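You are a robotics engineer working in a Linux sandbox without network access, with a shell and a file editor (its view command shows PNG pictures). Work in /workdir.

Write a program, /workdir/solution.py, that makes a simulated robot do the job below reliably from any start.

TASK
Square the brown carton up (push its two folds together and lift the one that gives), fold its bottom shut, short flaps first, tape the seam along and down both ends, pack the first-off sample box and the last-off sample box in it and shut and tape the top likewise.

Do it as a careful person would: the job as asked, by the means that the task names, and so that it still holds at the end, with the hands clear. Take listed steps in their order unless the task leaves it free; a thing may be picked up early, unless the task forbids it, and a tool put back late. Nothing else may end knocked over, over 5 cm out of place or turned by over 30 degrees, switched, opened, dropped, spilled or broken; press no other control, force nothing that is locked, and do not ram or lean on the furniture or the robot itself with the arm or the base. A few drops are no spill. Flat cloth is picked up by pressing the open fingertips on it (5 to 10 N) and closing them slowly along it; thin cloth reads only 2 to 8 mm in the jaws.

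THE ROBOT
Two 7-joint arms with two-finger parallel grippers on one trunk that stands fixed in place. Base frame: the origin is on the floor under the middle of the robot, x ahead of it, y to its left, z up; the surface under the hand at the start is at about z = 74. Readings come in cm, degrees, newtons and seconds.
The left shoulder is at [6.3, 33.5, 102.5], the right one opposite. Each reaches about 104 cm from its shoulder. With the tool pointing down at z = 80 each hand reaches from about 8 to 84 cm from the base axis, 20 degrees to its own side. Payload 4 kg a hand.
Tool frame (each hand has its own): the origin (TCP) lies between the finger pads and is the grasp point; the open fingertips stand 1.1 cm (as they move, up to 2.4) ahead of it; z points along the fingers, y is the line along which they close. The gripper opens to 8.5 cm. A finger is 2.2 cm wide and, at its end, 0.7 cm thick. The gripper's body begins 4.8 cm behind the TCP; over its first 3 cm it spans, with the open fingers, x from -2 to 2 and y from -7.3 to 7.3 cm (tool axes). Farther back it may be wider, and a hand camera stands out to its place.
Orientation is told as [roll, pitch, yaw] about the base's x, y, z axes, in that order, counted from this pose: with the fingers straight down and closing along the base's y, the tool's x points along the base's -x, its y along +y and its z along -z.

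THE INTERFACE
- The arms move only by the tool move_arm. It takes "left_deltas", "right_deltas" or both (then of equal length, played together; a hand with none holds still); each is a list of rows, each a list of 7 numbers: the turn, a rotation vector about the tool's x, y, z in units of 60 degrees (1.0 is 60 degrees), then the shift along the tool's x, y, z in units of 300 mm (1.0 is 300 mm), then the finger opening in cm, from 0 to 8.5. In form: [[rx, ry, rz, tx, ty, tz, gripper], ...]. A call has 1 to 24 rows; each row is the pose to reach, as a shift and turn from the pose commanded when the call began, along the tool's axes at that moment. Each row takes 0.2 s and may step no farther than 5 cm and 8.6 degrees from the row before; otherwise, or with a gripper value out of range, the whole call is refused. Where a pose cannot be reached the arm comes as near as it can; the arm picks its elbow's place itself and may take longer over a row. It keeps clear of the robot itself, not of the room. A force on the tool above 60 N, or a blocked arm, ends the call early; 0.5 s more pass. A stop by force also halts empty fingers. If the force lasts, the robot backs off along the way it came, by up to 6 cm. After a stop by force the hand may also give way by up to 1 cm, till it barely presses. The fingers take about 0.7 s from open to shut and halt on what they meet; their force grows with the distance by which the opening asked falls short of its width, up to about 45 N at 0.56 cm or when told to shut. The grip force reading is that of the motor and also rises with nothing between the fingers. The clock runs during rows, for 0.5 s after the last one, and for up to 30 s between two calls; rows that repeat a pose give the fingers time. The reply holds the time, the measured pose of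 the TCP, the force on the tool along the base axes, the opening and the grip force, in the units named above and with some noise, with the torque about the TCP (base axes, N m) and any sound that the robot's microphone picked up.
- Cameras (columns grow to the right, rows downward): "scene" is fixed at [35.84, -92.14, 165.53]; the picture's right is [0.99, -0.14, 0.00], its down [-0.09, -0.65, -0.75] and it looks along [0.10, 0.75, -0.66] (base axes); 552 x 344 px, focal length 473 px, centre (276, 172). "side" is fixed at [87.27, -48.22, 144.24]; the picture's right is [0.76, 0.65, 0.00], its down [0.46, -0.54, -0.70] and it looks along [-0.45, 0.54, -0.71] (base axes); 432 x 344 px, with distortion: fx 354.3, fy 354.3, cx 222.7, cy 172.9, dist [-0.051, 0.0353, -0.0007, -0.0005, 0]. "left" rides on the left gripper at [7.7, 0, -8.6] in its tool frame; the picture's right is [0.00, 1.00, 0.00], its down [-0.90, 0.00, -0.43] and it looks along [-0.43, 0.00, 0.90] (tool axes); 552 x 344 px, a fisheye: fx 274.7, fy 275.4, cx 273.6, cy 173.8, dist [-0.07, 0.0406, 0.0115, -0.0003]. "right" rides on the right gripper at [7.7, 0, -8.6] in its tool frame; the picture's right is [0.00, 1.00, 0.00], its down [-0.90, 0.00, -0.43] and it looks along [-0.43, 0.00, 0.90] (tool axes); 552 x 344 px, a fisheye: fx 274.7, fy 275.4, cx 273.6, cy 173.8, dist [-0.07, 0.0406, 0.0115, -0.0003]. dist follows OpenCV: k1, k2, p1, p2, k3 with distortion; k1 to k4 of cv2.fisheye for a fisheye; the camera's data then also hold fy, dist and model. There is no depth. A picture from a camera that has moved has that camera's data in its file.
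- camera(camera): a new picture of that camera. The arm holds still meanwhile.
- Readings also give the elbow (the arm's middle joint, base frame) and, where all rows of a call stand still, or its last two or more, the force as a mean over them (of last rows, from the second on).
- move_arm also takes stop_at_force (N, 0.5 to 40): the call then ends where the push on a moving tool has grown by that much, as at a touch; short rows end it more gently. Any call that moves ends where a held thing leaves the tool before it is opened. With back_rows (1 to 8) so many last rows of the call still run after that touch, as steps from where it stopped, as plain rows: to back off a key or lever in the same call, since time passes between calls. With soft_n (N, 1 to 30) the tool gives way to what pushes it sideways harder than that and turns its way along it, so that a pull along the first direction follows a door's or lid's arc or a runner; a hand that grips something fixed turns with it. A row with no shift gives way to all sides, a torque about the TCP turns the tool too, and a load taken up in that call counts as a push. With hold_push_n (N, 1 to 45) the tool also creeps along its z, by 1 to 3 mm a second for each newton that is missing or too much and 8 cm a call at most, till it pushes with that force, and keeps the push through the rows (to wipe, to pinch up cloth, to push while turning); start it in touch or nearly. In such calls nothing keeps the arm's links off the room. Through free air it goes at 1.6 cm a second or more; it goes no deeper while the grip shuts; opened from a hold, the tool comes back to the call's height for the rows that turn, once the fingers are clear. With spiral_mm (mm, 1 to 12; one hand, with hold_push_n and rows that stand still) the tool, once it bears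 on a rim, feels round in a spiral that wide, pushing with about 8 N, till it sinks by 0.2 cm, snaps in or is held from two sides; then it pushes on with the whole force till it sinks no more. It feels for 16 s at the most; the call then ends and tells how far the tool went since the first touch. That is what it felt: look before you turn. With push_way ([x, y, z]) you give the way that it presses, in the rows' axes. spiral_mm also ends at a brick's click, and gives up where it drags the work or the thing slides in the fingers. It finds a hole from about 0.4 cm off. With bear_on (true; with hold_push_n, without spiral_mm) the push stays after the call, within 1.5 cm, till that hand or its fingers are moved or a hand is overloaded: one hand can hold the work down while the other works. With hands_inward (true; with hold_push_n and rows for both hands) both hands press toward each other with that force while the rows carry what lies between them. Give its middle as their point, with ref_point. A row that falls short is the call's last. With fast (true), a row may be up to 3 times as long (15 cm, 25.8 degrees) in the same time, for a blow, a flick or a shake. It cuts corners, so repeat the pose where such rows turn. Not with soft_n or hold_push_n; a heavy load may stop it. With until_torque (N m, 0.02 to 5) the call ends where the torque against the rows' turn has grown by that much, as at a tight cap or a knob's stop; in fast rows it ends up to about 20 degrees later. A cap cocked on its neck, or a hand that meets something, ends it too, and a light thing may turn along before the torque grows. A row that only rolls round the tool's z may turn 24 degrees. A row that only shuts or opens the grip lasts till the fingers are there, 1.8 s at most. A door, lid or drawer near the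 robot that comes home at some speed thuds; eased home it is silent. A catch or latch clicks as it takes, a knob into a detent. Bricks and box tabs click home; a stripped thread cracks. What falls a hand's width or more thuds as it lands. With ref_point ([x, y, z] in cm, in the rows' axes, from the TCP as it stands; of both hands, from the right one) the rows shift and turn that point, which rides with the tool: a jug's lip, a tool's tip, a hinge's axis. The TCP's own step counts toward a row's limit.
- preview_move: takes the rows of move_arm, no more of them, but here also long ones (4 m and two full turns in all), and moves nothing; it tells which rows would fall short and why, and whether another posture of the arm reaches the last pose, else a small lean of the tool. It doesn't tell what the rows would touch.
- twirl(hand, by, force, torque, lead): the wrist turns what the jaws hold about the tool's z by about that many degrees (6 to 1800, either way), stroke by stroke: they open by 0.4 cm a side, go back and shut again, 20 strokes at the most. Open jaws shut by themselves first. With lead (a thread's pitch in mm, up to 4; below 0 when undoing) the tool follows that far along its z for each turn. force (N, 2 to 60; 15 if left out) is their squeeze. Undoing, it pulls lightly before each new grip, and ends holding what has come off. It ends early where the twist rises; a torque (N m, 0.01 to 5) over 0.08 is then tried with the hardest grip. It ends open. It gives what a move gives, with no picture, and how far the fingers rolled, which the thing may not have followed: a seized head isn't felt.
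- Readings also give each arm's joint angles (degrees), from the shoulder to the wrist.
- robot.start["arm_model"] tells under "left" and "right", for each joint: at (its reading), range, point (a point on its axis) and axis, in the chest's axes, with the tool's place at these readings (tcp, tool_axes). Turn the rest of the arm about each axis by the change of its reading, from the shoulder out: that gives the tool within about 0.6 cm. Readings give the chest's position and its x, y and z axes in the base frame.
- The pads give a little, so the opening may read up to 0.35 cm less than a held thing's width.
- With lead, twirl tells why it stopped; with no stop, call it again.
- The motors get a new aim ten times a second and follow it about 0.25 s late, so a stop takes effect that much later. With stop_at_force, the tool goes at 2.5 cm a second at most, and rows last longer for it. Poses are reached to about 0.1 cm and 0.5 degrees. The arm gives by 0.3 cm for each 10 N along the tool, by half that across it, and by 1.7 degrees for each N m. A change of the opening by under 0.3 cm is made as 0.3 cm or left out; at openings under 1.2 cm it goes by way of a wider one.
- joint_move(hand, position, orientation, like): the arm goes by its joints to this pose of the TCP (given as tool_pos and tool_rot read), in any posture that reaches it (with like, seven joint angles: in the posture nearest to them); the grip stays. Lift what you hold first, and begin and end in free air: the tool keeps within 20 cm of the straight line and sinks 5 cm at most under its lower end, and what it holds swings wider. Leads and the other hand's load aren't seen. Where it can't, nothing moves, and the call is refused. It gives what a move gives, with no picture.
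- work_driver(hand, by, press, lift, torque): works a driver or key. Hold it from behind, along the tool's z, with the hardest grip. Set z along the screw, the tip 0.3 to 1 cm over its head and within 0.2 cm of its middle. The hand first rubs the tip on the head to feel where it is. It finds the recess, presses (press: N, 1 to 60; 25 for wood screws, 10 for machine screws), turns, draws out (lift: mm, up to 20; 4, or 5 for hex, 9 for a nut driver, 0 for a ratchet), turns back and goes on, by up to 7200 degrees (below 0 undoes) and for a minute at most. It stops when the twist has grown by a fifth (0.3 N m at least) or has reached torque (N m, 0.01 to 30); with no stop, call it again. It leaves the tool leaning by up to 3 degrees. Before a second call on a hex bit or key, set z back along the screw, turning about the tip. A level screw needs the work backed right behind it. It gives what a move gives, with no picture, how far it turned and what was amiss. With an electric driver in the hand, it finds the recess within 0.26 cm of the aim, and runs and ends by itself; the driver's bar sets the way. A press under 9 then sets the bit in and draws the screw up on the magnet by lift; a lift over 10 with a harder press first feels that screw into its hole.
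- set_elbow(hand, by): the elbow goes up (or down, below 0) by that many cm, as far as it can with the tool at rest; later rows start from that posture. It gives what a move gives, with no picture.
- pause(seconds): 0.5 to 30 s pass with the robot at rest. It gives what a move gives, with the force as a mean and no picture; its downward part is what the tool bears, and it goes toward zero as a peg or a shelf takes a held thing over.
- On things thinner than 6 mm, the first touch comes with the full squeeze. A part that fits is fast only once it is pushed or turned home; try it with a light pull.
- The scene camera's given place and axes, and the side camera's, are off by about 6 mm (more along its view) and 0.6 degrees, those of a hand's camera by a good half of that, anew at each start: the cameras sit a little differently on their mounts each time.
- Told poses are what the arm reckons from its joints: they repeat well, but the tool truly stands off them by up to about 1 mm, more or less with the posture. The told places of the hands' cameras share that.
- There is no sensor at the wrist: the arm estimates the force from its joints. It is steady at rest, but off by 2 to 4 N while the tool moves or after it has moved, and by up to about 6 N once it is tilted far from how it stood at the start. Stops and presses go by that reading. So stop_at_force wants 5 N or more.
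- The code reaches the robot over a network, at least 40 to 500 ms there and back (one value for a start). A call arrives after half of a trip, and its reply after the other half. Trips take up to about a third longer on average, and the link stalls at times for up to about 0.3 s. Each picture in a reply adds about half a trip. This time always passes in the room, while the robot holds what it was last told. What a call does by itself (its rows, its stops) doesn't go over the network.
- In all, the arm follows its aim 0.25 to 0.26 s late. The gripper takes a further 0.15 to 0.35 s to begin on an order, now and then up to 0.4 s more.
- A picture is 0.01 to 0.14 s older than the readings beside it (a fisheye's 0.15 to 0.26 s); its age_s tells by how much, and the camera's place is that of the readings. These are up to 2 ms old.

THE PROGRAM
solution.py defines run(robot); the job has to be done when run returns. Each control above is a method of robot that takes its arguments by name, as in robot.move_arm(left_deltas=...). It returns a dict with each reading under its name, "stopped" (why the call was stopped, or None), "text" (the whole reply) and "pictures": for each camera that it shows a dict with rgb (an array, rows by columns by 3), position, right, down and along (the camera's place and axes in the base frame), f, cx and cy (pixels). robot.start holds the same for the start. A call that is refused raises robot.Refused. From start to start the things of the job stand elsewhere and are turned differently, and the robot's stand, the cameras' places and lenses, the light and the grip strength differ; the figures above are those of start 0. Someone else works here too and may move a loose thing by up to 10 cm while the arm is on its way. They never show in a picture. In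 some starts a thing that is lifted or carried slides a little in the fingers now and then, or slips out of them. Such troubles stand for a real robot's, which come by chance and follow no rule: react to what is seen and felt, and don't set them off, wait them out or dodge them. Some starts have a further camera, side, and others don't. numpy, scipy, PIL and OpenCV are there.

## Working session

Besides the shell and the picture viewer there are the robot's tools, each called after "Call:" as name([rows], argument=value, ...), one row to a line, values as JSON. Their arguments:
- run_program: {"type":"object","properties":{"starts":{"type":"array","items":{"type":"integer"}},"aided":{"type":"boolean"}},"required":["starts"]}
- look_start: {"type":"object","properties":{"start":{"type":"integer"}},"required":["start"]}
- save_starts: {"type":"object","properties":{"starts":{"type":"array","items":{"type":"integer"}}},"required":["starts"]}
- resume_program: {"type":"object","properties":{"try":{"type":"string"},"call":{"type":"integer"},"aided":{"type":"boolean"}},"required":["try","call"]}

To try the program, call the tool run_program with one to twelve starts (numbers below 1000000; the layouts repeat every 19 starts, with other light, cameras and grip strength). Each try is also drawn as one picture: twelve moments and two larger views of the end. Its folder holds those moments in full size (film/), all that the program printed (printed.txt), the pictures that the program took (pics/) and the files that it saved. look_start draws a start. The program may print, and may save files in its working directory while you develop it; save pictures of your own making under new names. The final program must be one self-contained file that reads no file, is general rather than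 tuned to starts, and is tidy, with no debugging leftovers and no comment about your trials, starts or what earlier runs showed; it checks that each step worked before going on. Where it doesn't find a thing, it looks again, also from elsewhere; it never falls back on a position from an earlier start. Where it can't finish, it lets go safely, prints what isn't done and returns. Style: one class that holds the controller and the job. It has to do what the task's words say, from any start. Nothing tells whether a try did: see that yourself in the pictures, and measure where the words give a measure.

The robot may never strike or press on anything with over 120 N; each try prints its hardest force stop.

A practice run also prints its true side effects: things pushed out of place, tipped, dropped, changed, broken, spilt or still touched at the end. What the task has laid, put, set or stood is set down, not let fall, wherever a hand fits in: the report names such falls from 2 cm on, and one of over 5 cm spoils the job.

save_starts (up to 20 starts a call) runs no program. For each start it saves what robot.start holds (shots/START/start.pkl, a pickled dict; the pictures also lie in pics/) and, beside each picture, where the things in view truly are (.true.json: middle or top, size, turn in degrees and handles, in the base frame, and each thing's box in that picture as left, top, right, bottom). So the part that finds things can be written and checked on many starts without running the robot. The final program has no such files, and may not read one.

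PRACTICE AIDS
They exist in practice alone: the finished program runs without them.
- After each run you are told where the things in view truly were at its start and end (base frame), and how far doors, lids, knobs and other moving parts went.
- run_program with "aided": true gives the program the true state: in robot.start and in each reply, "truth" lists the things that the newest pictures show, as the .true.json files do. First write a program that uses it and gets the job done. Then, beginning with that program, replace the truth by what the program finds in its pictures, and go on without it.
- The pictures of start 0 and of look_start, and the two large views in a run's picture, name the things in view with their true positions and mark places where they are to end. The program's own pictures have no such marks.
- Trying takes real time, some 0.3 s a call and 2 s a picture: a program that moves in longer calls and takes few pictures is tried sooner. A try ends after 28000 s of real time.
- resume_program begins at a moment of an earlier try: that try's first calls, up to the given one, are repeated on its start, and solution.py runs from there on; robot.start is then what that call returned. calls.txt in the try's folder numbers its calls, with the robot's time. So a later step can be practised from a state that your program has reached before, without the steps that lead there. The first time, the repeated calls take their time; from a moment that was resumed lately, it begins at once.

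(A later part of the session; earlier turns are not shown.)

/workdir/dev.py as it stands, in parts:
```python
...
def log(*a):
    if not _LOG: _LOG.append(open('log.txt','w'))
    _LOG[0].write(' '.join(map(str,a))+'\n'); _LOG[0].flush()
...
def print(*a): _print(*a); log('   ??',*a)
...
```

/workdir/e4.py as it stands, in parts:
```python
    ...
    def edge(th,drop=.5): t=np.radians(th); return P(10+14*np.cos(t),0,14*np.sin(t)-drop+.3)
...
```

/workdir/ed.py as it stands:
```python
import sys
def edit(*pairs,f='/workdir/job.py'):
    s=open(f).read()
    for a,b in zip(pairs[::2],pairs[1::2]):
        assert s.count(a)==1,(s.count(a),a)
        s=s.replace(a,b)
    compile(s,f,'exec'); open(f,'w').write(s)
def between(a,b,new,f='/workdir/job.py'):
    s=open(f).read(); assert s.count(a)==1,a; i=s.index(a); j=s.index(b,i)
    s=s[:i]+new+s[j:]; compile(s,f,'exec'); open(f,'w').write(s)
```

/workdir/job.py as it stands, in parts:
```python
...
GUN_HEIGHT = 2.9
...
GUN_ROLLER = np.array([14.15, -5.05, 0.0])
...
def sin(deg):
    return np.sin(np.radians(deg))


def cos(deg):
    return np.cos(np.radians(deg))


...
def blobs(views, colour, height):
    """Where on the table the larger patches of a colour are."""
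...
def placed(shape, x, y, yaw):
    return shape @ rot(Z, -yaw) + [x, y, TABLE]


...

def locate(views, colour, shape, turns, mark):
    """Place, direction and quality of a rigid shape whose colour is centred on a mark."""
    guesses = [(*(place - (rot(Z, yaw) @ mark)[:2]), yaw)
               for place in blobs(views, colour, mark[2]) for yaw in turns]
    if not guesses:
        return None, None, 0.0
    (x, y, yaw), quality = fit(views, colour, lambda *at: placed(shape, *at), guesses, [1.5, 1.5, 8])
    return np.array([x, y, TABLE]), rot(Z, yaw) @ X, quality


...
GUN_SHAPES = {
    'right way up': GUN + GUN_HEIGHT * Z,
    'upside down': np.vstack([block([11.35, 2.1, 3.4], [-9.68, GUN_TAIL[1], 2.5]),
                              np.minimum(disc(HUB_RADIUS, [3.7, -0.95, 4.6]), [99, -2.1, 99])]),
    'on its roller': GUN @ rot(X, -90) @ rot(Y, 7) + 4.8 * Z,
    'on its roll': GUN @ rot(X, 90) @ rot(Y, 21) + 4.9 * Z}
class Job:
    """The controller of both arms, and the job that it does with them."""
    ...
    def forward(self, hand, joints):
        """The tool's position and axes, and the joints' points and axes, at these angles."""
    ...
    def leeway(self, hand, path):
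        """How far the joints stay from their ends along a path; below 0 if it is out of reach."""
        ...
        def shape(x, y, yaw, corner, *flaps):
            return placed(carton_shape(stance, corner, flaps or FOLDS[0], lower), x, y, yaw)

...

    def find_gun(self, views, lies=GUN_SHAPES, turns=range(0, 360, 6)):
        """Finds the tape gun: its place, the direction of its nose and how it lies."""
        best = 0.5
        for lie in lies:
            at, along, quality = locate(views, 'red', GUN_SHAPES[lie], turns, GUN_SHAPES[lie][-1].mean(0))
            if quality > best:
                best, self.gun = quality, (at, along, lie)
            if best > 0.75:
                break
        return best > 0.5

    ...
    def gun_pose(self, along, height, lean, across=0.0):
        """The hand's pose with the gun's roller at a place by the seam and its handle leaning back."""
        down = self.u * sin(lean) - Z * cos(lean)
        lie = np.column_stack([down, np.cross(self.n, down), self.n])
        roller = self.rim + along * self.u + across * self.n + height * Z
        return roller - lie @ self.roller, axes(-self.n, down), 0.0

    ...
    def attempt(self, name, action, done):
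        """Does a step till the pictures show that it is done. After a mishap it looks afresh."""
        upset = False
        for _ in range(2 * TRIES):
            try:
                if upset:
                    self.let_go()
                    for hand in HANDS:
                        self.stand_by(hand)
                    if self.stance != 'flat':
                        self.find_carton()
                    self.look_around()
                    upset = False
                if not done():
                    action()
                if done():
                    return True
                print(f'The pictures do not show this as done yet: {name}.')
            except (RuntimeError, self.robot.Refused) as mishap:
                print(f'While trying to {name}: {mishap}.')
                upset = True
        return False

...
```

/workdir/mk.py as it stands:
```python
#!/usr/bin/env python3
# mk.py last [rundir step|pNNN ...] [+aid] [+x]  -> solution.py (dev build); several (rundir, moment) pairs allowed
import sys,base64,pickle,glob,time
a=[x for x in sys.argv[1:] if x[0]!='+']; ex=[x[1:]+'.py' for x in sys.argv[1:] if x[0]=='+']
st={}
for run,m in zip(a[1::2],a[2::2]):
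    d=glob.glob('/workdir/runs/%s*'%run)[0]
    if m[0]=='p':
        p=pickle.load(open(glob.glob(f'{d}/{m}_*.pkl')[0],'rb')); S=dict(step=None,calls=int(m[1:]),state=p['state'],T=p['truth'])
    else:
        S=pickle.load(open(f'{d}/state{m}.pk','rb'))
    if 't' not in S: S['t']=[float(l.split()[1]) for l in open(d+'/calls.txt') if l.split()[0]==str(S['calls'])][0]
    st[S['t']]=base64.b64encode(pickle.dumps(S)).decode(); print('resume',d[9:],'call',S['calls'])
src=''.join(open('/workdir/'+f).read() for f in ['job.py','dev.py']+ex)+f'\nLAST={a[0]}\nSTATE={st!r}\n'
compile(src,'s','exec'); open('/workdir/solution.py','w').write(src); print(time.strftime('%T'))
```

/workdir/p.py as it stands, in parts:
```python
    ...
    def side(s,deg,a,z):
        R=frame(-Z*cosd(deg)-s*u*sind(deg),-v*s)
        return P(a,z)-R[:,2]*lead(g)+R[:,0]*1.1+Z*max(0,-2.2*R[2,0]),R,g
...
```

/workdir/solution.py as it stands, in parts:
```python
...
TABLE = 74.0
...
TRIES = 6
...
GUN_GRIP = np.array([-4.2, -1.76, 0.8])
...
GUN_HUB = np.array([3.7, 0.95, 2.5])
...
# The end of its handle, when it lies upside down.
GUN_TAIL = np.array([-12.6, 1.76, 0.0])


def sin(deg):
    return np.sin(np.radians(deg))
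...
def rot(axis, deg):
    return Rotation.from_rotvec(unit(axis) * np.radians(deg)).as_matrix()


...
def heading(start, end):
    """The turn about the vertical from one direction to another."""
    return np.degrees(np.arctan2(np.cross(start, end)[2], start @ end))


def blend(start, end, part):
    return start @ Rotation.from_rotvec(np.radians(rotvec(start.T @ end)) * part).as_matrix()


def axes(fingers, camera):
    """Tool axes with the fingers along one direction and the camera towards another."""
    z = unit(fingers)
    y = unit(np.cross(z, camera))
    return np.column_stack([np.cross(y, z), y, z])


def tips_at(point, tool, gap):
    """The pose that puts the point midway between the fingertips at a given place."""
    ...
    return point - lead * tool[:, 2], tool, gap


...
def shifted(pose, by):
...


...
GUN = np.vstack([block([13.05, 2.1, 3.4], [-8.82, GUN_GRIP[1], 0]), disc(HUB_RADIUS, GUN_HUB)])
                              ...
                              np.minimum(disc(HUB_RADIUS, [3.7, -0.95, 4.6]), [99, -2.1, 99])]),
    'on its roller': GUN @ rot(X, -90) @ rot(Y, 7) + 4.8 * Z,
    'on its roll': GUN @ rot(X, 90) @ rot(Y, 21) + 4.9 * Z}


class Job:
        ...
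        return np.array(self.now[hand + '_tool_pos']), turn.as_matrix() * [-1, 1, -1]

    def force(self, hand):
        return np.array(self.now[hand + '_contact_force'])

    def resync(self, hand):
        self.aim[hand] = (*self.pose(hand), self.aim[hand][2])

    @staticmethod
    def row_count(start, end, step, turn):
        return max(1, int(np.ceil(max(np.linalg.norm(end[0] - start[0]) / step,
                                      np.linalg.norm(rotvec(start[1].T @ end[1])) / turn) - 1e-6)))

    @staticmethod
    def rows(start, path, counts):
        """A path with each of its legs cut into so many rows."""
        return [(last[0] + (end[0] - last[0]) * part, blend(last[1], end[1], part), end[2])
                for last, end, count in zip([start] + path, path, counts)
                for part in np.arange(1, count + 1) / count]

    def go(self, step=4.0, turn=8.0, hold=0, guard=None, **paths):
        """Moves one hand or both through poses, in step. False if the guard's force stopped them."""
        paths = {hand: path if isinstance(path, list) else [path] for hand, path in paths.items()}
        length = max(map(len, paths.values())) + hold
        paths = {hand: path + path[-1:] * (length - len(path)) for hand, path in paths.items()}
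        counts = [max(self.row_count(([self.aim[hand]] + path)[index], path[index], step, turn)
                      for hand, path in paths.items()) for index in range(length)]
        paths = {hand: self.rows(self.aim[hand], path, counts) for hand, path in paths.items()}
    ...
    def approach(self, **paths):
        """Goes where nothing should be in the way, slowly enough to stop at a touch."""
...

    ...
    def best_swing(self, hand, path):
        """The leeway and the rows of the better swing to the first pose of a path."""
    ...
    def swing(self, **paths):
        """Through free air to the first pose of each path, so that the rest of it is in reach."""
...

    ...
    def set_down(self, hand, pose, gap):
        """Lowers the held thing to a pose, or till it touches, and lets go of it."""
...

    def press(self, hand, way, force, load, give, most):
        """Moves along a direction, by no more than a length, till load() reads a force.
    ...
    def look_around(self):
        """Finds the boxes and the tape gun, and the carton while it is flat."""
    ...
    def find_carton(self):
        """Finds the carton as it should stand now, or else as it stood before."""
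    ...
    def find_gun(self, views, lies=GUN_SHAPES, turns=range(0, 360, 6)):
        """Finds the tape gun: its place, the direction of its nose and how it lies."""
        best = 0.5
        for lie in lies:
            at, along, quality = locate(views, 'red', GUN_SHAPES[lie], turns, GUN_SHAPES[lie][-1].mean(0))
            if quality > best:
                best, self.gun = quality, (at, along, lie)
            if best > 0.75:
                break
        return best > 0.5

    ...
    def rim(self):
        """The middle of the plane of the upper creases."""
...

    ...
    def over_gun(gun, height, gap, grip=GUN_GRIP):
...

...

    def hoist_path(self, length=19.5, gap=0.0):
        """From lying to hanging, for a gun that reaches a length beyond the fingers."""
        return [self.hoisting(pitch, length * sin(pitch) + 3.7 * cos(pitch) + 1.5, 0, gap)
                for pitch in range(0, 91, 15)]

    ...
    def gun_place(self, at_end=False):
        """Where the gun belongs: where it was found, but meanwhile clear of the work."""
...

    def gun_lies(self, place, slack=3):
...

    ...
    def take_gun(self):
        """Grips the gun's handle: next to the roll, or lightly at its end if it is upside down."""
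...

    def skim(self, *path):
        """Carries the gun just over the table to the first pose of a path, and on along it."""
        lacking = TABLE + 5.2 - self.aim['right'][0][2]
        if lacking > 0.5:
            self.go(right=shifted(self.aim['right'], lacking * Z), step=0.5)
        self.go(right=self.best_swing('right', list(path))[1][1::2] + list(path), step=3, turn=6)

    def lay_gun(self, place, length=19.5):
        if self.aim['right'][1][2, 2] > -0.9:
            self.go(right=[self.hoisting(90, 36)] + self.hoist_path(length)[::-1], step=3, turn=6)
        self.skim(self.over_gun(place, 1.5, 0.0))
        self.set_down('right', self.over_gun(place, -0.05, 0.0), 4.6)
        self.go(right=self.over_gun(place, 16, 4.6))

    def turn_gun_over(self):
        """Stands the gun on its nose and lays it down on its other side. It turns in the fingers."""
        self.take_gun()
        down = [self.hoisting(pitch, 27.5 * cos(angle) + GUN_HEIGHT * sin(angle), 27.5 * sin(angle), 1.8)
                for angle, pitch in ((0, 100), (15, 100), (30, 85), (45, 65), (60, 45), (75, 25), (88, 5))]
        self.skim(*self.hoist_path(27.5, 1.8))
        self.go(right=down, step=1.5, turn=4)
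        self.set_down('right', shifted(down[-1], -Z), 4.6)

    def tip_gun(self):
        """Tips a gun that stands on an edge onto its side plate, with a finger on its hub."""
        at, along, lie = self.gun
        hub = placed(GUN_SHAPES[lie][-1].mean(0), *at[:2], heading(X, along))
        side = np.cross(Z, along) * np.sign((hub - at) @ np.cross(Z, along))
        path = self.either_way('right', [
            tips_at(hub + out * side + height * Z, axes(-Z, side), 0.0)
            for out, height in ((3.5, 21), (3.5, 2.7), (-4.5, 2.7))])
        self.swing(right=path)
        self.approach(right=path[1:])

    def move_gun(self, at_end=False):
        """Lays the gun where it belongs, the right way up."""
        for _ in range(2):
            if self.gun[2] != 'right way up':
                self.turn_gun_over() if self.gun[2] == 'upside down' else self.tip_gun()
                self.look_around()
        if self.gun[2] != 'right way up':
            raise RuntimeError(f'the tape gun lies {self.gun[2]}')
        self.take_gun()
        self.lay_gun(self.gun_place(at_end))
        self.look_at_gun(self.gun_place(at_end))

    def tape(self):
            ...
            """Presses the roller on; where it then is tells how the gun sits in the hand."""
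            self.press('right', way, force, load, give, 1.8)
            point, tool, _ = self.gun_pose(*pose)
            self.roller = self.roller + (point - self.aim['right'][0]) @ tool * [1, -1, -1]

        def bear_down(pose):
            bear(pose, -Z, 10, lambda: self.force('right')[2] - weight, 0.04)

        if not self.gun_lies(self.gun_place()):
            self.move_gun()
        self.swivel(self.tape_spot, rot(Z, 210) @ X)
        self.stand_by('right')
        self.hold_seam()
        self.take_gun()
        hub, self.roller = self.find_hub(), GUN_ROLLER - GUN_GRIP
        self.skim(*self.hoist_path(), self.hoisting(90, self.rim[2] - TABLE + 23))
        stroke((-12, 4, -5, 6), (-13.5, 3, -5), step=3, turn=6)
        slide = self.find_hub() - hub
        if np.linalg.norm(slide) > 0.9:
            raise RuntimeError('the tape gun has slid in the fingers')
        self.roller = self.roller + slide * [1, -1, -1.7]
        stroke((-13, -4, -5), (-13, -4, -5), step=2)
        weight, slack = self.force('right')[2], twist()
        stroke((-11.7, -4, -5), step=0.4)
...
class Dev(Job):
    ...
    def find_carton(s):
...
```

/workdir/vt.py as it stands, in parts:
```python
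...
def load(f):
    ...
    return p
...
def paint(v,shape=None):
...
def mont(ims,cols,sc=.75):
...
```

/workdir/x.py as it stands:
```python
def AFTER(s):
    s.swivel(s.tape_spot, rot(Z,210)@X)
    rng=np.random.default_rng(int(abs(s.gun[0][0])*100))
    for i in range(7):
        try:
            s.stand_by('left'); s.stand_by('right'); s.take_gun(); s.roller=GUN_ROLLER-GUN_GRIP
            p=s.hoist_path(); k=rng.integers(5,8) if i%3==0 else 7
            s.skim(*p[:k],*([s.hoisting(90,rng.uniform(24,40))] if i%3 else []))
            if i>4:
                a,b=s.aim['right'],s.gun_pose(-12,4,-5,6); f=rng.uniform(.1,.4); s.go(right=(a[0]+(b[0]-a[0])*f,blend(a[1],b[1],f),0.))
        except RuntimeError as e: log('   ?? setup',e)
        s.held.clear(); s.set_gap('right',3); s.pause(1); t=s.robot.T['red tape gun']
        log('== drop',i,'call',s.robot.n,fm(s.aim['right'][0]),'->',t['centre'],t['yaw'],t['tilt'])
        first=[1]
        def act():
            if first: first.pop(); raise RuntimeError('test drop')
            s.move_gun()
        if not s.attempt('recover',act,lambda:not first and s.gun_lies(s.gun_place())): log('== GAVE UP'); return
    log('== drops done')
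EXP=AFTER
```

```bash
cd /workdir; cat > D.sh <<'E'
# D run a b : compact log
D(){ sed -n "/^$2 /,/^$3 /p" runs/$1/log.txt | sed -e 's/|C [^|]*//; s/; the commanded pose is now the measured one//; s/ M[-0-9.]*//g; s/red tape gun/gun/' | grep -v "^[0-9]* \(view_carton\|look_around\|stand_by\|let_go\)\|#box\|#carton" | cut -c1-${4:-150}; }
E
source D.sh; grep -E "^==|\?\?|#gun|@@" runs/039_start2/log.txt | cut -c1-130
```

```text
   #gun 143 True q0.96 39.1,-46.7 right way up err -0.03,-0.09 -0.2 tilt 0
   #gun 146 True q0.98 39.0,-46.7 right way up err -0.13,-0.09 0.1 tilt 0
== drop 0 call 153 43.0,-25.0,95.3 -> [41.8, -25.5, 86.6] -141.0 74
   ?? While trying to recover: test drop.
   #gun 173 True q0.89 37.6,-17.2 right way up err -0.22,0.17 1.4 tilt 0
   #gun 178 True q0.96 37.8,-17.2 right way up err -0.01,0.23 0.8 tilt 0
   #gun 181 True q0.97 37.9,-17.1 right way up err 0.08,0.30 0.8 tilt 0
   @@ 186 red tape gun [38.3, -34.6, 76.9] 54.0 -> [40.3, -46.6, 76.9] 5.0 0
   #gun 191 True q0.96 40.4,-46.7 right way up err 0.05,-0.11 -0.1 tilt 0
   #gun 197 True q0.96 40.3,-46.7 right way up err 0.05,-0.06 0.0 tilt 0
   #gun 200 True q0.97 40.2,-46.7 right way up err -0.13,-0.14 0.0 tilt 0
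   @@ 206 red tape gun [44.8, -24.0, 103.8] 69.0 -> [48.6, -37.5, 76.7] 172.0 176
== drop 1 call 207 43.0,-25.0,108.1 -> [48.7, -37.8, 76.7] 172.0 175
   ?? While trying to recover: test drop.
   @@ 218 red tape gun [48.8, -38.1, 76.7] 171.0 -> [48.9, -38.5, 76.7] 171.0 176
   #gun 225 True q0.35,0.72,0.49,0.34 48.5,-38.1 upside down err -0.32,0.83 -1.0 tilt 174
   @@ 226 red tape gun [48.8, -38.9, 76.7] 170.0 -> [49.1, -39.7, 76.7] 169.0 176
   #gun 230 True q0.74 49.8,-39.6 upside down err 0.75,0.34 -0.8 tilt 176
   #gun 233 True q0.76 49.6,-39.8 upside down err 0.54,0.44 -1.0 tilt 175
   @@ 235 red tape gun [49.1, -40.4, 76.7] 168.0 -> [49.4, -39.7, 76.7] 169.0 176
   @@ 236 red tape gun [49.4, -39.7, 76.7] 169.0 -> [49.4, -39.3, 77.4] 168.0 177
   @@ 237 red tape gun [49.4, -39.3, 77.4] 168.0 -> [63.0, -27.1, 77.3] 41.0 177
   @@ 238 red tape gun [63.0, -27.1, 77.3] 41.0 -> [41.3, -36.7, 77.2] -90.0 178
   @@ 241 red tape gun [41.4, -37.4, 82.4] 89.0 -> [41.4, -40.3, 77.3] 90.0 6
   #gun 252 True q0.93 41.2,-40.1 right way up err -0.20,-0.02 0.0 tilt 0
   #gun 256 True q0.96 41.6,-40.1 right way up err 0.16,-0.04 0.1 tilt 0
   #gun 259 True q0.98 41.5,-40.2 right way up err 0.14,-0.12 0.2 tilt 0
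   #gun 268 True q0.96 38.9,-46.7 right way up err -0.04,-0.04 0.1 tilt 0
   #gun 274 True q0.96 38.9,-46.7 right way up err -0.02,-0.04 -0.3 tilt 0
   #gun 277 True q0.98 38.8,-46.8 right way up err -0.12,-0.07 0.1 tilt 0
== drop 2 call 284 43.0,-25.0,113.3 -> [58.9, -27.8, 78.9] 161.0 90
   ?? While trying to recover: test drop.
   #gun 302 True q0.48,0.35,0.35,0.58 58.7,-27.5 on its roll err -0.22,0.34 0.9 tilt 90
   @@ 304 leaflet [72.7, -12.5, 87.3] -80.0 -> [81.2, -9.2, 87.3] -90.0 0
   #gun 313 True q0.51,0.40,0.42,0.63 60.7,-23.5 on its roll err -0.12,0.31 1.7 tilt 90
   #gun 324 True q0.56,0.41,0.43,0.71 64.2,-20.3 on its roll err 0.30,0.37 -0.6 tilt 90
   ?? While trying to recover: the tape gun lies on its roll.
   #gun 342 True q0.56,0.41,0.43,0.70 64.0,-20.2 on its roll err 0.11,0.55 -0.5 tilt 90
   #gun 353 True q0.64,0.46,0.48,0.69 68.3,-18.4 on its roll err 0.21,0.44 0.4 tilt 90
   ?? While trying to recover: a hand met something.
   #gun 374 True q0.64,0.43,0.48,0.56 70.7,-18.0 right way up 
   #gun 378 True q0.67 70.9,-18.6 right way up err -0.06,0.17 -2.7 tilt 60
   #gun 381 True q0.66 73.9,-27.9 right way up err 2.92,-9.08 14.7 tilt 60
   ?? While trying to recover: a hand cannot reach where it has to go.
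== GAVE UP
```

View /workdir/runs/039_start2/film.png

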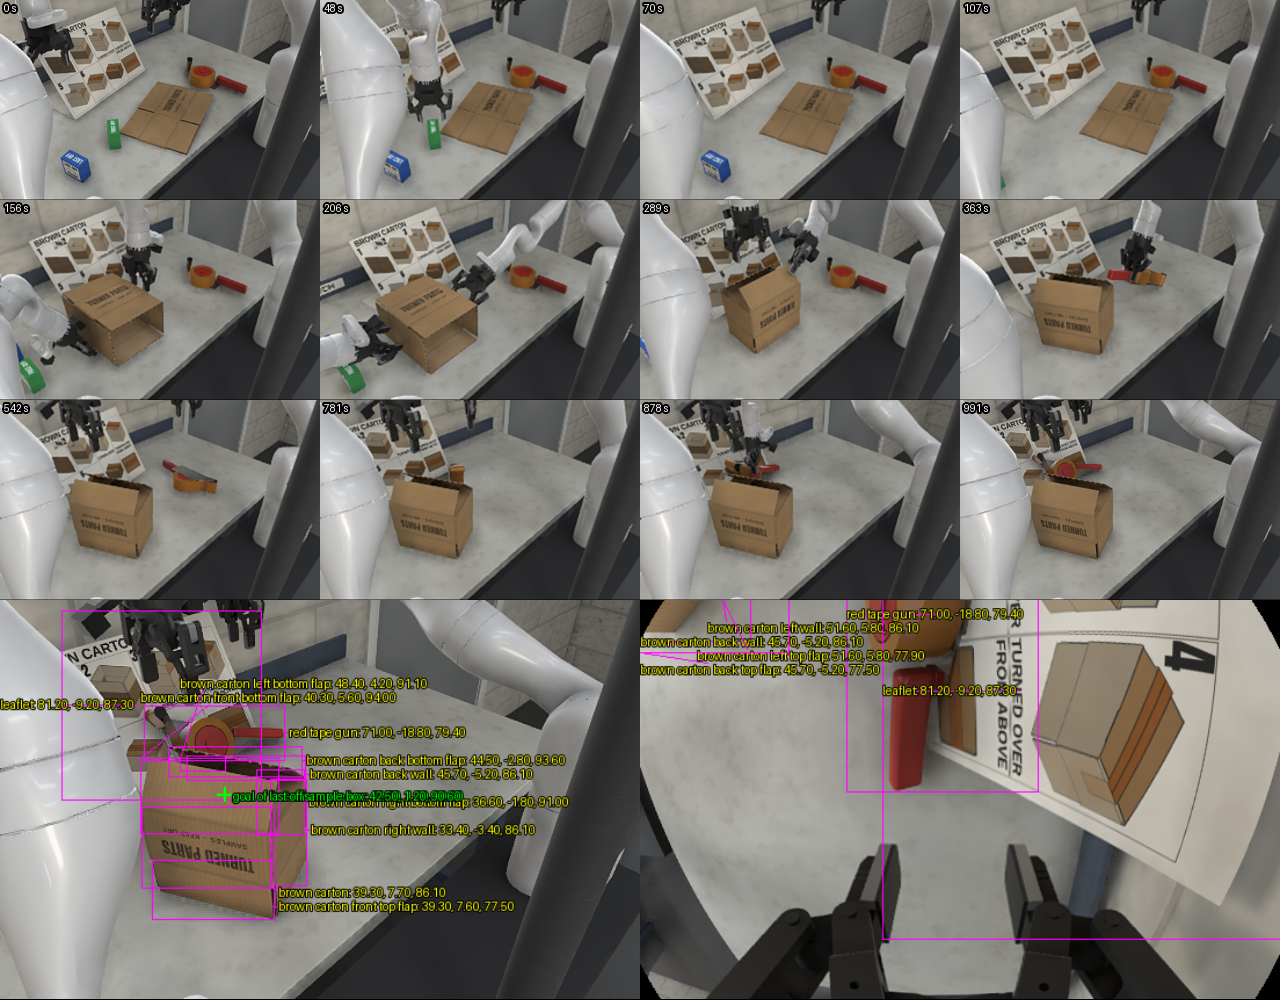

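```bash
cd /workdir; cat > e.py <<'E'
exec(open('ed.py').read())
edit('''    'on its roller': GUN @ rot(X, -90) @ rot(Y, 7) + 4.8 * Z,
    'on its roll': GUN @ rot(X, 90) @ rot(Y, 21) + 4.9 * Z}
''','''    **{lie: GUN @ rot(X, -roll) @ rot(Y, pitch) + 4.9 * Z for lie, (roll, pitch) in GUN_EDGES.items()}}
''','''GUN_TAIL = np.array([-12.6, 1.76, 0.0])
''','''GUN_TAIL = np.array([-12.6, 1.76, 0.0])
# Its roll and pitch when it stands on an edge.
GUN_EDGES = {'on its roller': (90, 7), 'on its roll': (-90, 21)}
''')
between('    def tip_gun(self):','    def move_gun(self','''    def tip_gun(self):
        """Takes a gun that stands on an edge to its place, and leans it till it tips onto its side."""
        roll, pitch = GUN_EDGES[self.gun[2]]
        up = np.sign(roll) * Y

        def pose(place, part, lift, gap=0.0, back=0):
            frame = rot(Z, heading(X, place[1])) @ rot(Y, pitch * (part - 1)) @ rot(X, roll * (1 - part / 2))
            grip = -7 * X + GUN_GRIP[1] * Y + (0.7 + back) * up
            return place[0] + (4.9 + lift) * Z + frame @ grip, frame @ axes(-up, -X), gap

        self.swing(right=[pose(self.gun, 0, lift, 6.5) for lift in (25, 0)])
        self.approach(right=pose(self.gun, 0, 0, 6.5))
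        self.grip('right', 'tape gun', 0.0, 1.95)
        self.skim(pose(self.gun_place(), 0, 1.5), pose(self.gun_place(), 1, 2.5))
        self.set_down('right', pose(self.gun_place(), 1, 1.3), 6.5)
        self.go(right=pose(self.gun_place(), 1, 2, 6.5, 9), step=2)

''')
E
python3 e.py;  ./mk.py 6 038_start2 p137 038_start4 p136 038_start11 p137 038_start17 p137 +x; sed -i 's/for _ in range(2 \* TRIES):/for _ in range(4):/' solution.py; source D.sh; D 039_start2 226 243 130 | grep -v @@
```

```text
resume runs/038_start2 call 137
resume runs/038_start4 call 136
resume runs/038_start11 call 137
resume runs/038_start17 call 137
18:36:33
226 take_gun:1114 t542 |r 51.0,-41.8,103.5 F-2,-1,2 g4.64 || r -43,30,-52,81,24,81,95
227 take_gun:1114 t545 |r 52.9,-37.1,101.6 F0,0,2 g4.64 || r -42,39,-68,80,36,84,144
228 take_gun:1115 t546 |r 52.9,-37.0,93.7 F-0,-1,2 g4.64 || r -41,43,-64,90,40,73,140
   #gun 230 True q0.74 49.8,-39.6 upside down err 0.75,0.34 -0.8 tilt 176
231 take_gun:1119 t551 |r 54.3,-38.6,89.6 F-1,-0,4 g4.64 || r -40,48,-62,90,44,70,139
   #gun 233 True q0.76 49.6,-39.8 upside down err 0.54,0.44 -1.0 tilt 175
234 take_gun:1126 t560 |r 61.8,-43.7,76.8 F-2,-0,2 g4.64 || r -36,64,-52,78,52,64,144
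235 take_gun:1128 t562 |r 61.8,-43.8,76.8 F-2,-2,2 g2.22 || r -36,64,-52,78,52,64,145
236 skim:1134 t564 |r 61.8,-43.7,79.1 F-1,-0,-2 g2.18 || r -36,62,-54,77,52,66,144 |||G 49.4,-39.3,77.4 168.0 177
237 skim:1135 t570 |r 52.2,-34.2,79.1 F-3,-1,-1 g2.22 || r -18,43,-24,101,24,42,21 |||G 63.0,-27.1,77.3 41.0 177
238 skim:1135 t576 |r 43.0,-24.8,79.2 F-1,-0,-0 g2.18 || r 21,33,12,119,-14,29,-88 |||G 41.3,-36.7,77.2 -90.0 178
239 skim:1135 t581 |r 43.1,-25.0,103.0 F0,0,-4 g2.18 || r -39,47,-11,109,-58,96,-25 |||G 41.4,-20.7,91.3 89.0 77
240 turn_gun_ove:1150 t586 |r 42.9,-49.3,88.9 F1,-2,-1 g2.18 || r -44,43,2,89,-29,82,-31 |||G 41.4,-37.4,82.4 89.0 23
241 turn_gun_ove:1150 t589 |r 43.1,-52.3,78.3 F-1,4,11 g2.18 || r -23,38,12,109,-20,37,-41 |||G 41.4,-40.3,77.3 90.0 6
242 turn_gun_ove:1151 t590 |r 43.1,-52.3,78.0 F0,0,4 g2.18 || r -23,39,12,110,-20,36,-41 |||G 41.4,-40.2,77.1 90.0 3
   >> 242 turn_gun_ove:1151 stopped in row 4 (right hand): the force on the tool changed by as much as was asked; the commanded po
243 turn_gun_ove:1151 t593 |r 43.1,-52.4,78.1 F0,-0,2 g4.60 || r -23,39,12,110,-20,37,-42
```

```bash
cd /workdir; cat > e.py <<'E'
exec(open('ed.py').read())
between('    def skim(self, *path):','    def lay_gun(','''    def skim(self, grip, *path):
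        """Carries the gun just over the table to the first pose of a path, and on along it.

        On the way the gun turns about its middle, which lies grip ahead of the fingers.
        """
        lacking = TABLE + 5.2 - self.aim['right'][0][2]
        if lacking > 0.5:
            self.go(right=shifted(self.aim['right'], lacking * Z), step=0.5)
        rows = self.best_swing('right', list(path))[1]
        ahead = np.linspace(self.aim['right'][1][:, 0], path[0][1][:, 0], len(rows) + 1)[1:]
        rows = [shifted(row, grip * (way - row[1][:, 0])) for row, way in zip(rows, ahead)]
        self.go(right=rows[1::2] + list(path), step=3, turn=6)

''')
edit('self.skim(self.over_gun(place, 1.5, 0.0))','self.skim(4.2, self.over_gun(place, 1.5, 0.0))',
'self.skim(*self.hoist_path(27.5, 1.8))','self.skim(12.6, *self.hoist_path(27.5, 1.8))',
'self.skim(pose(self.gun_place(), 0, 1.5)','self.skim(-7, pose(self.gun_place(), 0, 1.5)',
'self.skim(*self.hoist_path(), self','self.skim(4.2, *self.hoist_path(), self')
E
python3 e.py; sed -i 's/s.skim(\*p/s.skim(4.2,*p/' x.py; ./mk.py 6 038_start2 p137 038_start4 p136 038_start11 p137 038_start17 p137 +x; sed -i 's/for _ in range(2 \* TRIES):/for _ in range(4):/' solution.py
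```

```text
resume runs/038_start2 call 137
resume runs/038_start4 call 136
resume runs/038_start11 call 137
resume runs/038_start17 call 137
18:36:57
```

Call:
resume_program(try="038_start4", call=136, aided=true)

```text
start 4: the program ran to its end; ended at 538 s after 79 calls; force stops 0; side effects: none; picture: runs/040_start4/film.png
truly, at the start (base frame, cm): brown carton middle [41.1, -8.3, 74.2], turned -62.0 degrees; first-off sample box middle [43.0, 8.0, 77.4], turned -16.0 degrees; brown carton inside top [37.2, -10.5, 81.3], turned -62.0 degrees; last-off sample box middle [57.5, 12.1, 77.4], turned 158.0 degrees; brown carton back wall middle [47.7, -20.6, 75.1], turned to 178.0 degrees (shut 90.0, open 0.0); brown carton right wall middle [49.2, -23.3, 74.4], turned to 2.0 degrees (shut 90.0, open 0.0); brown carton back top flap middle [55.3, -16.5, 75.1], turned to 0.0 degrees (shut 90.0, open 0.0); brown carton back bottom flap middle [40.1, -24.7, 75.1], turned to 0.0 degrees (shut 90.0, open 0.0); brown carton right bottom flap middle [41.9, -27.2, 74.4], turned to -0.0 degrees (shut 90.0, open 0.0); leaflet middle [75.4, -19.7, 87.3], turned -91.0 degrees; brown carton front top flap middle [48.7, -4.2, 74.2], turned to 0.0 degrees (shut 90.0, open 0.0); brown carton left wall middle [39.6, -5.7, 74.8], turned to 2.0 degrees (shut 90.0, open 0.0); brown carton front bottom flap middle [33.5, -12.4, 74.2], turned to 0.0 degrees (shut 90.0, open 0.0); brown carton left top flap middle [46.9, -1.8, 74.8], turned to 0.0 degrees (shut 90.0, open 0.0); brown carton left bottom flap middle [32.4, -9.6, 74.8], turned to 0.0 degrees (shut 90.0, open 0.0); red tape gun middle [52.9, -55.2, 76.9], turned 12.0 degrees
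truly, at the end (base frame, cm): brown carton middle [37.0, 8.1, 86.1], turned -146.0 degrees; first-off sample box middle [43.2, 29.0, 77.4], turned 0.0 degrees; brown carton inside top [41.0, 2.2, 90.6], turned -146.0 degrees; last-off sample box middle [56.3, 29.1, 77.4], turned 180.0 degrees; brown carton back top flap middle [44.9, -3.8, 77.5], turned to -0.0 degrees (shut 90.0, open 0.0); red tape gun middle [49.2, -14.8, 78.9], turned -118.0 degrees; brown carton back wall middle [44.9, -3.8, 86.1], turned to 90.5 degrees (shut 90.0, open 0.0); brown carton front bottom flap middle [38.2, 6.3, 94.0], turned to 39.5 degrees (shut 90.0, open 0.0); brown carton left top flap middle [49.4, 7.8, 77.9], turned to 0.0 degrees (shut 90.0, open 0.0); brown carton back bottom flap middle [43.4, -1.6, 93.5], turned to 49.8 degrees (shut 90.0, open 0.0); brown carton left bottom flap middle [46.4, 5.9, 91.0], turned to 86.4 degrees (shut 90.0, open 0.0); brown carton left wall middle [49.4, 7.8, 86.1], turned to 89.5 degrees (shut 90.0, open 0.0); brown carton right top flap middle [32.5, -3.5, 77.9], turned to -0.0 degrees (shut 90.0, open 0.0); brown carton right wall middle [32.5, -3.5, 86.1], turned to 89.5 degrees (shut 90.0, open 0.0); brown carton right bottom flap middle [35.4, -1.6, 91.0], turned to 87.0 degrees (shut 90.0, open 0.0); brown carton front top flap middle [37.0, 8.1, 77.5], turned to 1.2 degrees (shut 90.0, open 0.0)
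truly, parts that move: brown carton back wall turns from 90 (shut) to 0 (open) degrees: 178 at the start, 45.8 to 178 on the way, 90.5 at the end; brown carton right wall turns from 90 (shut) to 0 (open) degrees: 2 at the start, 2 to 134.2 on the way, 89.5 at the end; brown carton back top flap turns from 90 (shut) to 0 (open) degrees: 0 at the start, -0.9 to 1.7 on the way, -0 at the end; brown carton back bottom flap turns from 90 (shut) to 0 (open) degrees: 0 at the start, 0 to 90 on the way, 49.8 at the end; brown carton right bottom flap turns from 90 (shut) to 0 (open) degrees: -0 at the start, -0 to 111.7 on the way, 87 at the end; brown carton front top flap turns from 90 (shut) to 0 (open) degrees: 0 at the start, 0 to 1.9 on the way, 1.2 at the end; brown carton left wall turns from 90 (shut) to 0 (open) degrees: 2 at the start, 2 to 134.2 on the way, 89.5 at the end; brown carton front bottom flap turns from 90 (shut) to 0 (open) degrees: 0 at the start, 0 to 71.1 on the way, 39.5 at the end
While trying to recover: test drop.
While trying to recover: a hand met something.
While trying to recover: a hand met something.
While trying to recover: a hand met something.
```

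Call:
resume_program(try="038_start17", call=137, aided=true)

```text
start 17: the program ran to its end; ended at 976 s after 274 calls; force stops 0; side effects: sample carton back bottom is still touched; picture: runs/041_start17/film.png
truly, at the start (base frame, cm): brown carton middle [46.3, -13.1, 74.2], turned -97.0 degrees; first-off sample box middle [57.8, 2.6, 77.4], turned 50.0 degrees; brown carton inside top [41.9, -12.5, 81.3], turned -97.0 degrees; last-off sample box middle [39.2, 15.6, 77.4], turned 33.0 degrees; brown carton back wall middle [44.6, -27.0, 75.1], turned to 178.0 degrees (shut 90.0, open 0.0); brown carton back top flap middle [53.2, -28.0, 75.1], turned to 0.0 degrees (shut 90.0, open 0.0); brown carton back bottom flap middle [36.0, -25.9, 75.1], turned to 0.0 degrees (shut 90.0, open 0.0); brown carton front top flap middle [54.9, -14.2, 74.2], turned to 0.0 degrees (shut 90.0, open 0.0); brown carton left wall middle [46.7, -10.1, 74.8], turned to 2.0 degrees (shut 90.0, open 0.0); brown carton left top flap middle [54.9, -11.1, 74.8], turned to 0.0 degrees (shut 90.0, open 0.0); brown carton front bottom flap middle [37.8, -12.0, 74.2], turned to 0.0 degrees (shut 90.0, open 0.0); brown carton left bottom flap middle [38.5, -9.1, 74.8], turned to 0.0 degrees (shut 90.0, open 0.0); leaflet middle [77.1, -14.4, 87.3], turned -95.0 degrees; red tape gun middle [43.0, -53.6, 76.9], turned -13.0 degrees
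truly, at the end (base frame, cm): brown carton middle [39.9, 10.1, 86.1], turned -158.0 degrees; first-off sample box middle [52.1, 29.0, 77.4], turned 0.0 degrees; brown carton inside top [42.5, 3.4, 90.6], turned -158.0 degrees; last-off sample box middle [39.2, 29.0, 77.4], turned 0.0 degrees; brown carton back bottom flap middle [44.0, -0.6, 93.3], turned to 55.1 degrees (shut 90.0, open 0.0); brown carton back wall middle [45.1, -3.3, 86.1], turned to 90.5 degrees (shut 90.0, open 0.0); brown carton left bottom flap middle [48.6, 5.8, 91.0], turned to 86.9 degrees (shut 90.0, open 0.0); brown carton right bottom flap middle [36.3, 0.9, 91.0], turned to 87.4 degrees (shut 90.0, open 0.0); brown carton front bottom flap middle [40.7, 7.9, 94.0], turned to 39.8 degrees (shut 90.0, open 0.0); brown carton left wall middle [51.9, 7.1, 86.1], turned to 89.5 degrees (shut 90.0, open 0.0); brown carton right wall middle [33.0, -0.4, 86.1], turned to 89.5 degrees (shut 90.0, open 0.0); brown carton back top flap middle [45.1, -3.4, 77.5], turned to -1.5 degrees (shut 90.0, open 0.0); brown carton left top flap middle [51.9, 7.1, 77.9], turned to 0.0 degrees (shut 90.0, open 0.0); brown carton right top flap middle [33.0, -0.4, 77.9], turned to -0.0 degrees (shut 90.0, open 0.0); red tape gun middle [46.0, -18.4, 78.9], turned -102.0 degrees; brown carton front top flap middle [39.9, 10.0, 77.5], turned to 1.3 degrees (shut 90.0, open 0.0)
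truly, parts that move: brown carton back wall turns from 90 (shut) to 0 (open) degrees: 178 at the start, 45.1 to 178 on the way, 90.5 at the end; brown carton back top flap turns from 90 (shut) to 0 (open) degrees: 0 at the start, -1.5 to 1 on the way, -1.5 at the end; brown carton back bottom flap turns from 90 (shut) to 0 (open) degrees: 0 at the start, 0 to 89.8 on the way, 55.1 at the end; brown carton front top flap turns from 90 (shut) to 0 (open) degrees: 0 at the start, 0 to 1.3 on the way, 1.3 at the end; brown carton left wall turns from 90 (shut) to 0 (open) degrees: 2 at the start, 2 to 134.9 on the way, 89.5 at the end; brown carton left top flap turns from 90 (shut) to 0 (open) degrees: 0 at the start, 0 to 0 on the way, 0 at the end; brown carton front bottom flap turns from 90 (shut) to 0 (open) degrees: 0 at the start, 0 to 70.9 on the way, 39.8 at the end; brown carton left bottom flap turns from 90 (shut) to 0 (open) degrees: 0 at the start, 0 to 112.5 on the way, 86.9 at the end
While trying to recover: test drop.
While trying to recover: test drop.
While trying to recover: test drop.
While trying to recover: test drop.
While trying to recover: a hand met something.
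While trying to recover: a hand cannot reach where it has to go.
While trying to recover: a hand cannot reach where it has to go.
```

```bash
cd /workdir; for r in runs/04[01]_*; do echo $r; grep -E "^==|\?\?|#gun.*(,.*,.*,.*,.*,|False)|@@.*(leaflet|box)|limit" $r/log.txt | grep -v "test drop" | cut -c1-130; done
```

```text
runs/040_start4
== drop 0 call 152 43.0,-25.0,94.2 -> [49.2, -14.8, 78.9] -118.0 90
   #gun 171 True q0.60,0.41,0.43,0.81 48.9,-15.3 on its roll err -0.31,-0.48 1.4 tilt 90
   ?? While trying to recover: a hand met something.
   #gun 192 True q0.53,0.40,0.56,0.82 48.9,-15.4 on its roll err -0.32,-0.59 1.4 tilt 90
   ?? While trying to recover: a hand met something.
   #gun 213 True q0.53,0.39,0.56,0.82 48.9,-15.3 on its roll err -0.35,-0.54 1.1 tilt 90
   ?? While trying to recover: a hand met something.
== GAVE UP
runs/041_start17
== drop 0 call 154 43.0,-25.0,95.3 -> [41.7, -25.9, 86.6] -143.0 74
== drop 1 call 208 43.0,-25.0,103.0 -> [34.4, -33.2, 76.7] 178.0 176
   #gun 226 True q0.33,0.74,0.54,0.33 34.2,-32.8 upside down err -0.23,0.34 -2.1 tilt 176
== drop 2 call 286 43.0,-25.0,109.4 -> [50.5, -18.3, 76.9] 156.0 0
   @@ 306 leaflet [77.1, -14.4, 87.3] -95.0 -> [81.1, -15.1, 87.3] -90.0 0
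== drop 3 call 338 43.0,-25.0,94.2 -> [43.9, -26.3, 86.9] -102.0 64
   #gun 358 True q0.57,0.49,0.48,0.47 47.7,-10.7 right way up err 1.72,7.68 -13.8 tilt 90
   ?? While trying to recover: a hand met something.
   #gun 382 True q0.55,0.50,0.46,0.46 47.2,-8.5 right way up err 1.20,9.86 -11.7 tilt 90
   ?? While trying to recover: a hand cannot reach where it has to go.
   #gun 406 True q0.55,0.48,0.47,0.47 47.3,-8.6 right way up err 1.27,9.81 -11.6 tilt 90
   ?? While trying to recover: a hand cannot reach where it has to go.
== GAVE UP
```

```bash
cd /workdir
cat > t3.py <<'E'
exec(open('vt.py').read())
class R: start=pickle.load(open('shots/0/start.pkl','rb'))
j=Job(R); j.now=dict(R.start)
def at(q):
    j.now['right_joint angles']=np.array(q,float); p,T,_,_=j.forward('right',np.array(q,float)); j.aim['right']=(p,T,0)
j.at=np.array([43,0,TABLE]); j.u=rot(Z,210)@X; j.stance='inverted'; j.roller=GUN_ROLLER-GUN_GRIP
for x,y,ph in((43,-25,0),(43,-35,0),(43,-40,0),(46,-40,15),(46,-40,30),(46,-44,30),(48,-42,45),(44,-42,45)):
    out=-(X*sin(ph)+Y*cos(ph))
    def h(pitch,height,aside=0.,gap=0.):
        return np.array([x,y,TABLE+height])+aside*out, axes(-Z*cos(pitch)-out*sin(pitch),out*cos(pitch)-Z*sin(pitch)),gap
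    j.hoisting=h; res=[]
    for q in([-25,43,8,95,-8,43,48],[-37,38,-26,114,28,34,4],[-20,35,7,114,-8,32,21]):
        at(q); P=j.hoist_path(); a=j.leeway('right',P); P+=[h(90,40)]; b=j.leeway('right',P); P+=[j.gun_pose(-12,4,-5,6)]; c=j.leeway('right',P)
        d=j.leeway('right',j.hoist_path(27.5)+[h(pitch, 27.5 * cos(a) + GUN_HEIGHT * sin(a), 27.5 * sin(a), 1.8) for a, pitch in ((0, 100), (15, 100), (30, 85), (45, 65), (60, 45), (75, 25), (88, 5))])
        res.append([round(v) for v in(a,b,c,d)])
    print(x,y,ph,res)
E
python3 t3.py
```

```text
43 -25 0 [[20, 12, 12, 10], [25, 24, 17, 18], [22, 14, 14, 11]]
43 -35 0 [[13, 5, 5, 3], [24, 14, 14, 7], [14, 6, 6, 4]]
43 -40 0 [[9, 2, 2, -2], [18, 9, 9, 1], [10, 3, 3, -2]]
46 -40 15 [[16, 10, 10, 7], [29, 19, 18, 13], [18, 11, 11, 8]]
46 -40 30 [[22, 16, 15, 13], [30, 27, 18, 22], [24, 17, 16, 14]]
46 -44 30 [[20, 15, 15, 11], [31, 24, 18, 19], [22, 16, 16, 12]]
48 -42 45 [[22, 22, 15, 16], [23, 23, 18, 23], [22, 22, 15, 17]]
44 -42 45 [[18, 18, 15, 15], [19, 19, 18, 20], [18, 18, 15, 16]]
```

```bash
cd /workdir; cat > e.py <<'E'
exec(open('ed.py').read())
edit('''def locate(views, colour, shape, turns, mark):
    """Place, direction and quality of a rigid shape whose colour is centred on a mark."""
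    guesses = [(*(place - (rot(Z, yaw) @ mark)[:2]), yaw)
               for place in blobs(views, colour, mark[2]) for yaw in turns]
''','''def locate(views, colour, shape, turns, *marks):
    """Place, direction and quality of a rigid shape whose colour is centred on marks."""
    guesses = [(*(place - (rot(Z, yaw) @ mark)[:2]), yaw)
               for mark in marks for place in blobs(views, colour, mark[2]) for yaw in turns]
''','''            at, along, quality = locate(views, 'red', GUN_SHAPES[lie], turns, GUN_SHAPES[lie][-1].mean(0))
''','''            shape = GUN_SHAPES[lie]
            at, along, quality = locate(views, 'red', shape, turns, shape[:-1].mean((0, 1)), shape[-1].mean(0))
''','lies=GUN_SHAPES, turns=range(0, 360, 6)','lies=GUN_SHAPES, turns=range(0, 360, 8)')
E
python3 e.py; cat > t6.py <<'E'
exec(open('vt.py').read())
import re
ims=[]
for run in('039_start2','040_start4','041_start17'):
  for l in open('runs/%s/log.txt'%run):
    m=re.match(r'\s+#gun (\d+) \w+ q\S+,\S+,',l)
    if not m or m.group(1) in('313','324','342','353','374','192','213','406'): continue
    k=int(m.group(1)); fs=[f for f in sorted(glob.glob('runs/%s/p[0-9]*.pkl'%run)) if int(f.split('/p')[1][:3])<=k][-4:]
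    ps=[load(f) for f in fs]; vs=[p['pic'] for p in ps]; t=ps[-1]['truth']['red tape gun']; print(k,t['centre'],t['yaw'],t['tilt'],end=':')
    t0=time.time()
    for lie,sh in GUN_SHAPES.items():
        at,al,q=locate(vs,'red',sh,range(0,360,8),sh[:-1].mean((0,1)),sh[-1].mean(0)); print('  ',at[:2].round(1),round(heading(X,al)),round(q,2),end='')
    print(' t%.1f'%(time.time()-t0))
    if k in(358,302): ims+=[paint(v,placed(sh,*t['centre'][:2],t['yaw'])) for v in vs]
mont(ims,4,.55)
E
python3 t6.py
```

```text
225 [48.8, -38.9, 76.7] 170.0 174:   [ 67.6 -41.4] -9 0.38   [ 48.5 -38.1] 169 0.72   [ 49.2 -38.7] 161 0.49   [ 67.2 -44.5] -14 0.41 t25.5
302 [58.9, -27.8, 78.9] 161.0 90:   [ 58.9 -27.9] 152 0.48   [ 65.1 -29. ] -4 0.35   [ 65.4 -29.1] -17 0.37   [ 59.  -27.5] 162 0.58 t21.8
171 [49.2, -14.8, 78.9] -118.0 90:   [50.2 -4.5] -83 0.59   [ 48.  -14.9] -112 0.46   [ 50.1 -16.6] -104 0.5   [ 48.8 -15.3] -116 0.81 t17.2
226 [34.4, -33.1, 76.7] 178.0 176:   [ 34.4 -36.8] 179 0.39   [ 34.2 -32.8] 176 0.74   [ 34.8 -33.4] 169 0.54   [ 34.5 -36.3] -174 0.45 t23.2
358 [46.0, -18.4, 78.9] -102.0 90:   [47.9 -3. ] 75 0.63   [49.7 -1.8] 88 0.55   [ 46.2 -19.4] -98 0.76   [ 45.8 -18.6] -102 0.83 t12.9
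382 [46.0, -18.4, 78.9] -102.0 90:   [48.  -3.2] 75 0.65   [49.6 -1.9] 88 0.55   [ 46.3 -19.1] -98 0.76   [ 45.7 -18.7] -102 0.83 t13.7
```

View /workdir/v/m.png

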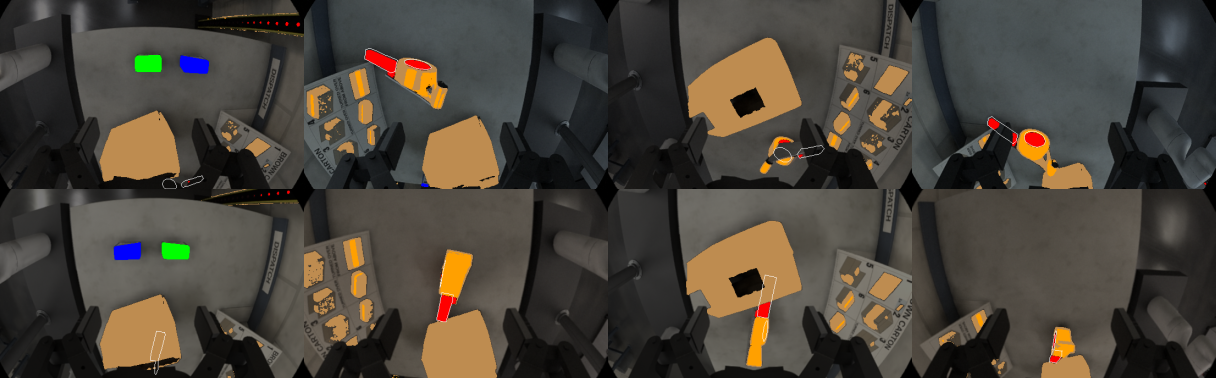

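```bash
cd /workdir; cat > e.py <<'E'
exec(open('ed.py').read())
edit('''            if best > 0.75:
''','''            if best > 0.8:
''')
between('''    @staticmethod
    def hoisting(''','    def hoist_path(','''    @staticmethod
    def hoisting(pitch, height, aside=0.0, gap=0.0):
        """The hand in the open at the right, with the gun's nose pointing out and pitched down."""
        out = rot(Z, -120) @ X
        tool = axes(-Z * cos(pitch) - out * sin(pitch), out * cos(pitch) - Z * sin(pitch))
        return np.array([45, -41, TABLE + height]) + aside * out, tool, gap

    def beside_carton(self):
        """The hand at the right of the carton, with the gun hanging clear of its top."""
        return np.array([43, -25, self.rim[2] + 23]), axes(Y, -Z), 0.0

''')
edit('self.go(right=[self.hoisting(90, 36)] + self.hoist_path(length)[::-1], step=3, turn=6)',
'self.go(right=[self.beside_carton(), *self.hoist_path(length)[::-1]], step=3, turn=6)',
'self.hoisting(90, self.rim[2] - TABLE + 23))','self.beside_carton())',
'''        if not self.gun_lies(self.gun_place()):
            self.move_gun()
''','''        if not self.gun_lies(self.gun_place()):
            self.move_gun()
            self.find_carton()
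''')
between('    def move_gun(self','''        self.take_gun()
        self.lay_gun(self.gun_place(at_end))''','''    def drag_gun(self):
        """Presses the fingertips on the gun's roll and slides it out into the open."""
        at, along, lie = self.gun
        tool = axes(-Z, -Y)
        top = at + GUN_HUB[0] * along + (10.8 if lie in GUN_EDGES else 5.7) * Z
        self.swing(right=tips_at(top + (TABLE + 28 - top[2]) * Z, tool, 0.0))
        self.approach(right=tips_at(top + 1.2 * Z, tool, 0.0))
        free = self.force('right')
        self.press('right', -Z, 9, lambda: (self.force('right') - free)[2], 0.04, 3.0)
        self.go(right=shifted(self.aim['right'], ([44, -48, 0] - top) * [1, 1, 0]), step=1)

    def move_gun(self, at_end=False):
        """Lays the gun where it belongs, the right way up and from wherever it has fallen."""
        for _ in range(TRIES):
            at, along, lie = self.gun
            if self.gun_home and not self.gun_lies(self.gun_home) and at[1] + max(0, -12 * along[1]) > -29:
                self.drag_gun()
            elif lie in GUN_EDGES:
                self.tip_gun()
            elif lie == 'upside down':
                self.turn_gun_over()
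            else:
                break
            self.look_around()
        else:
            raise RuntimeError('the tape gun cannot be laid the right way up')
''')
E
python3 e.py; python3 - <<'E'
s=open('/workdir/x.py').read()
s=s.replace("*([s.hoisting(90,rng.uniform(24,40))] if i%3 else []))","*([(lambda a,b,f:(a[0]+(b[0]-a[0])*f,blend(a[1],b[1],f),0.))(p[-1],s.beside_carton(),rng.uniform(.2,1))] if i%3 else []))").replace("if i>4:","if i>6:").replace('range(7)','range(8)')
open('/workdir/x.py','w').write(s)
E
./mk.py 6 038_start2 p137 038_start4 p136 038_start11 p137 038_start17 p137 +x; sed -i 's/for _ in range(2 \* TRIES):/for _ in range(4):/' solution.py
```

```text
resume runs/038_start2 call 137
resume runs/038_start4 call 136
resume runs/038_start11 call 137
resume runs/038_start17 call 137
19:18:18
```

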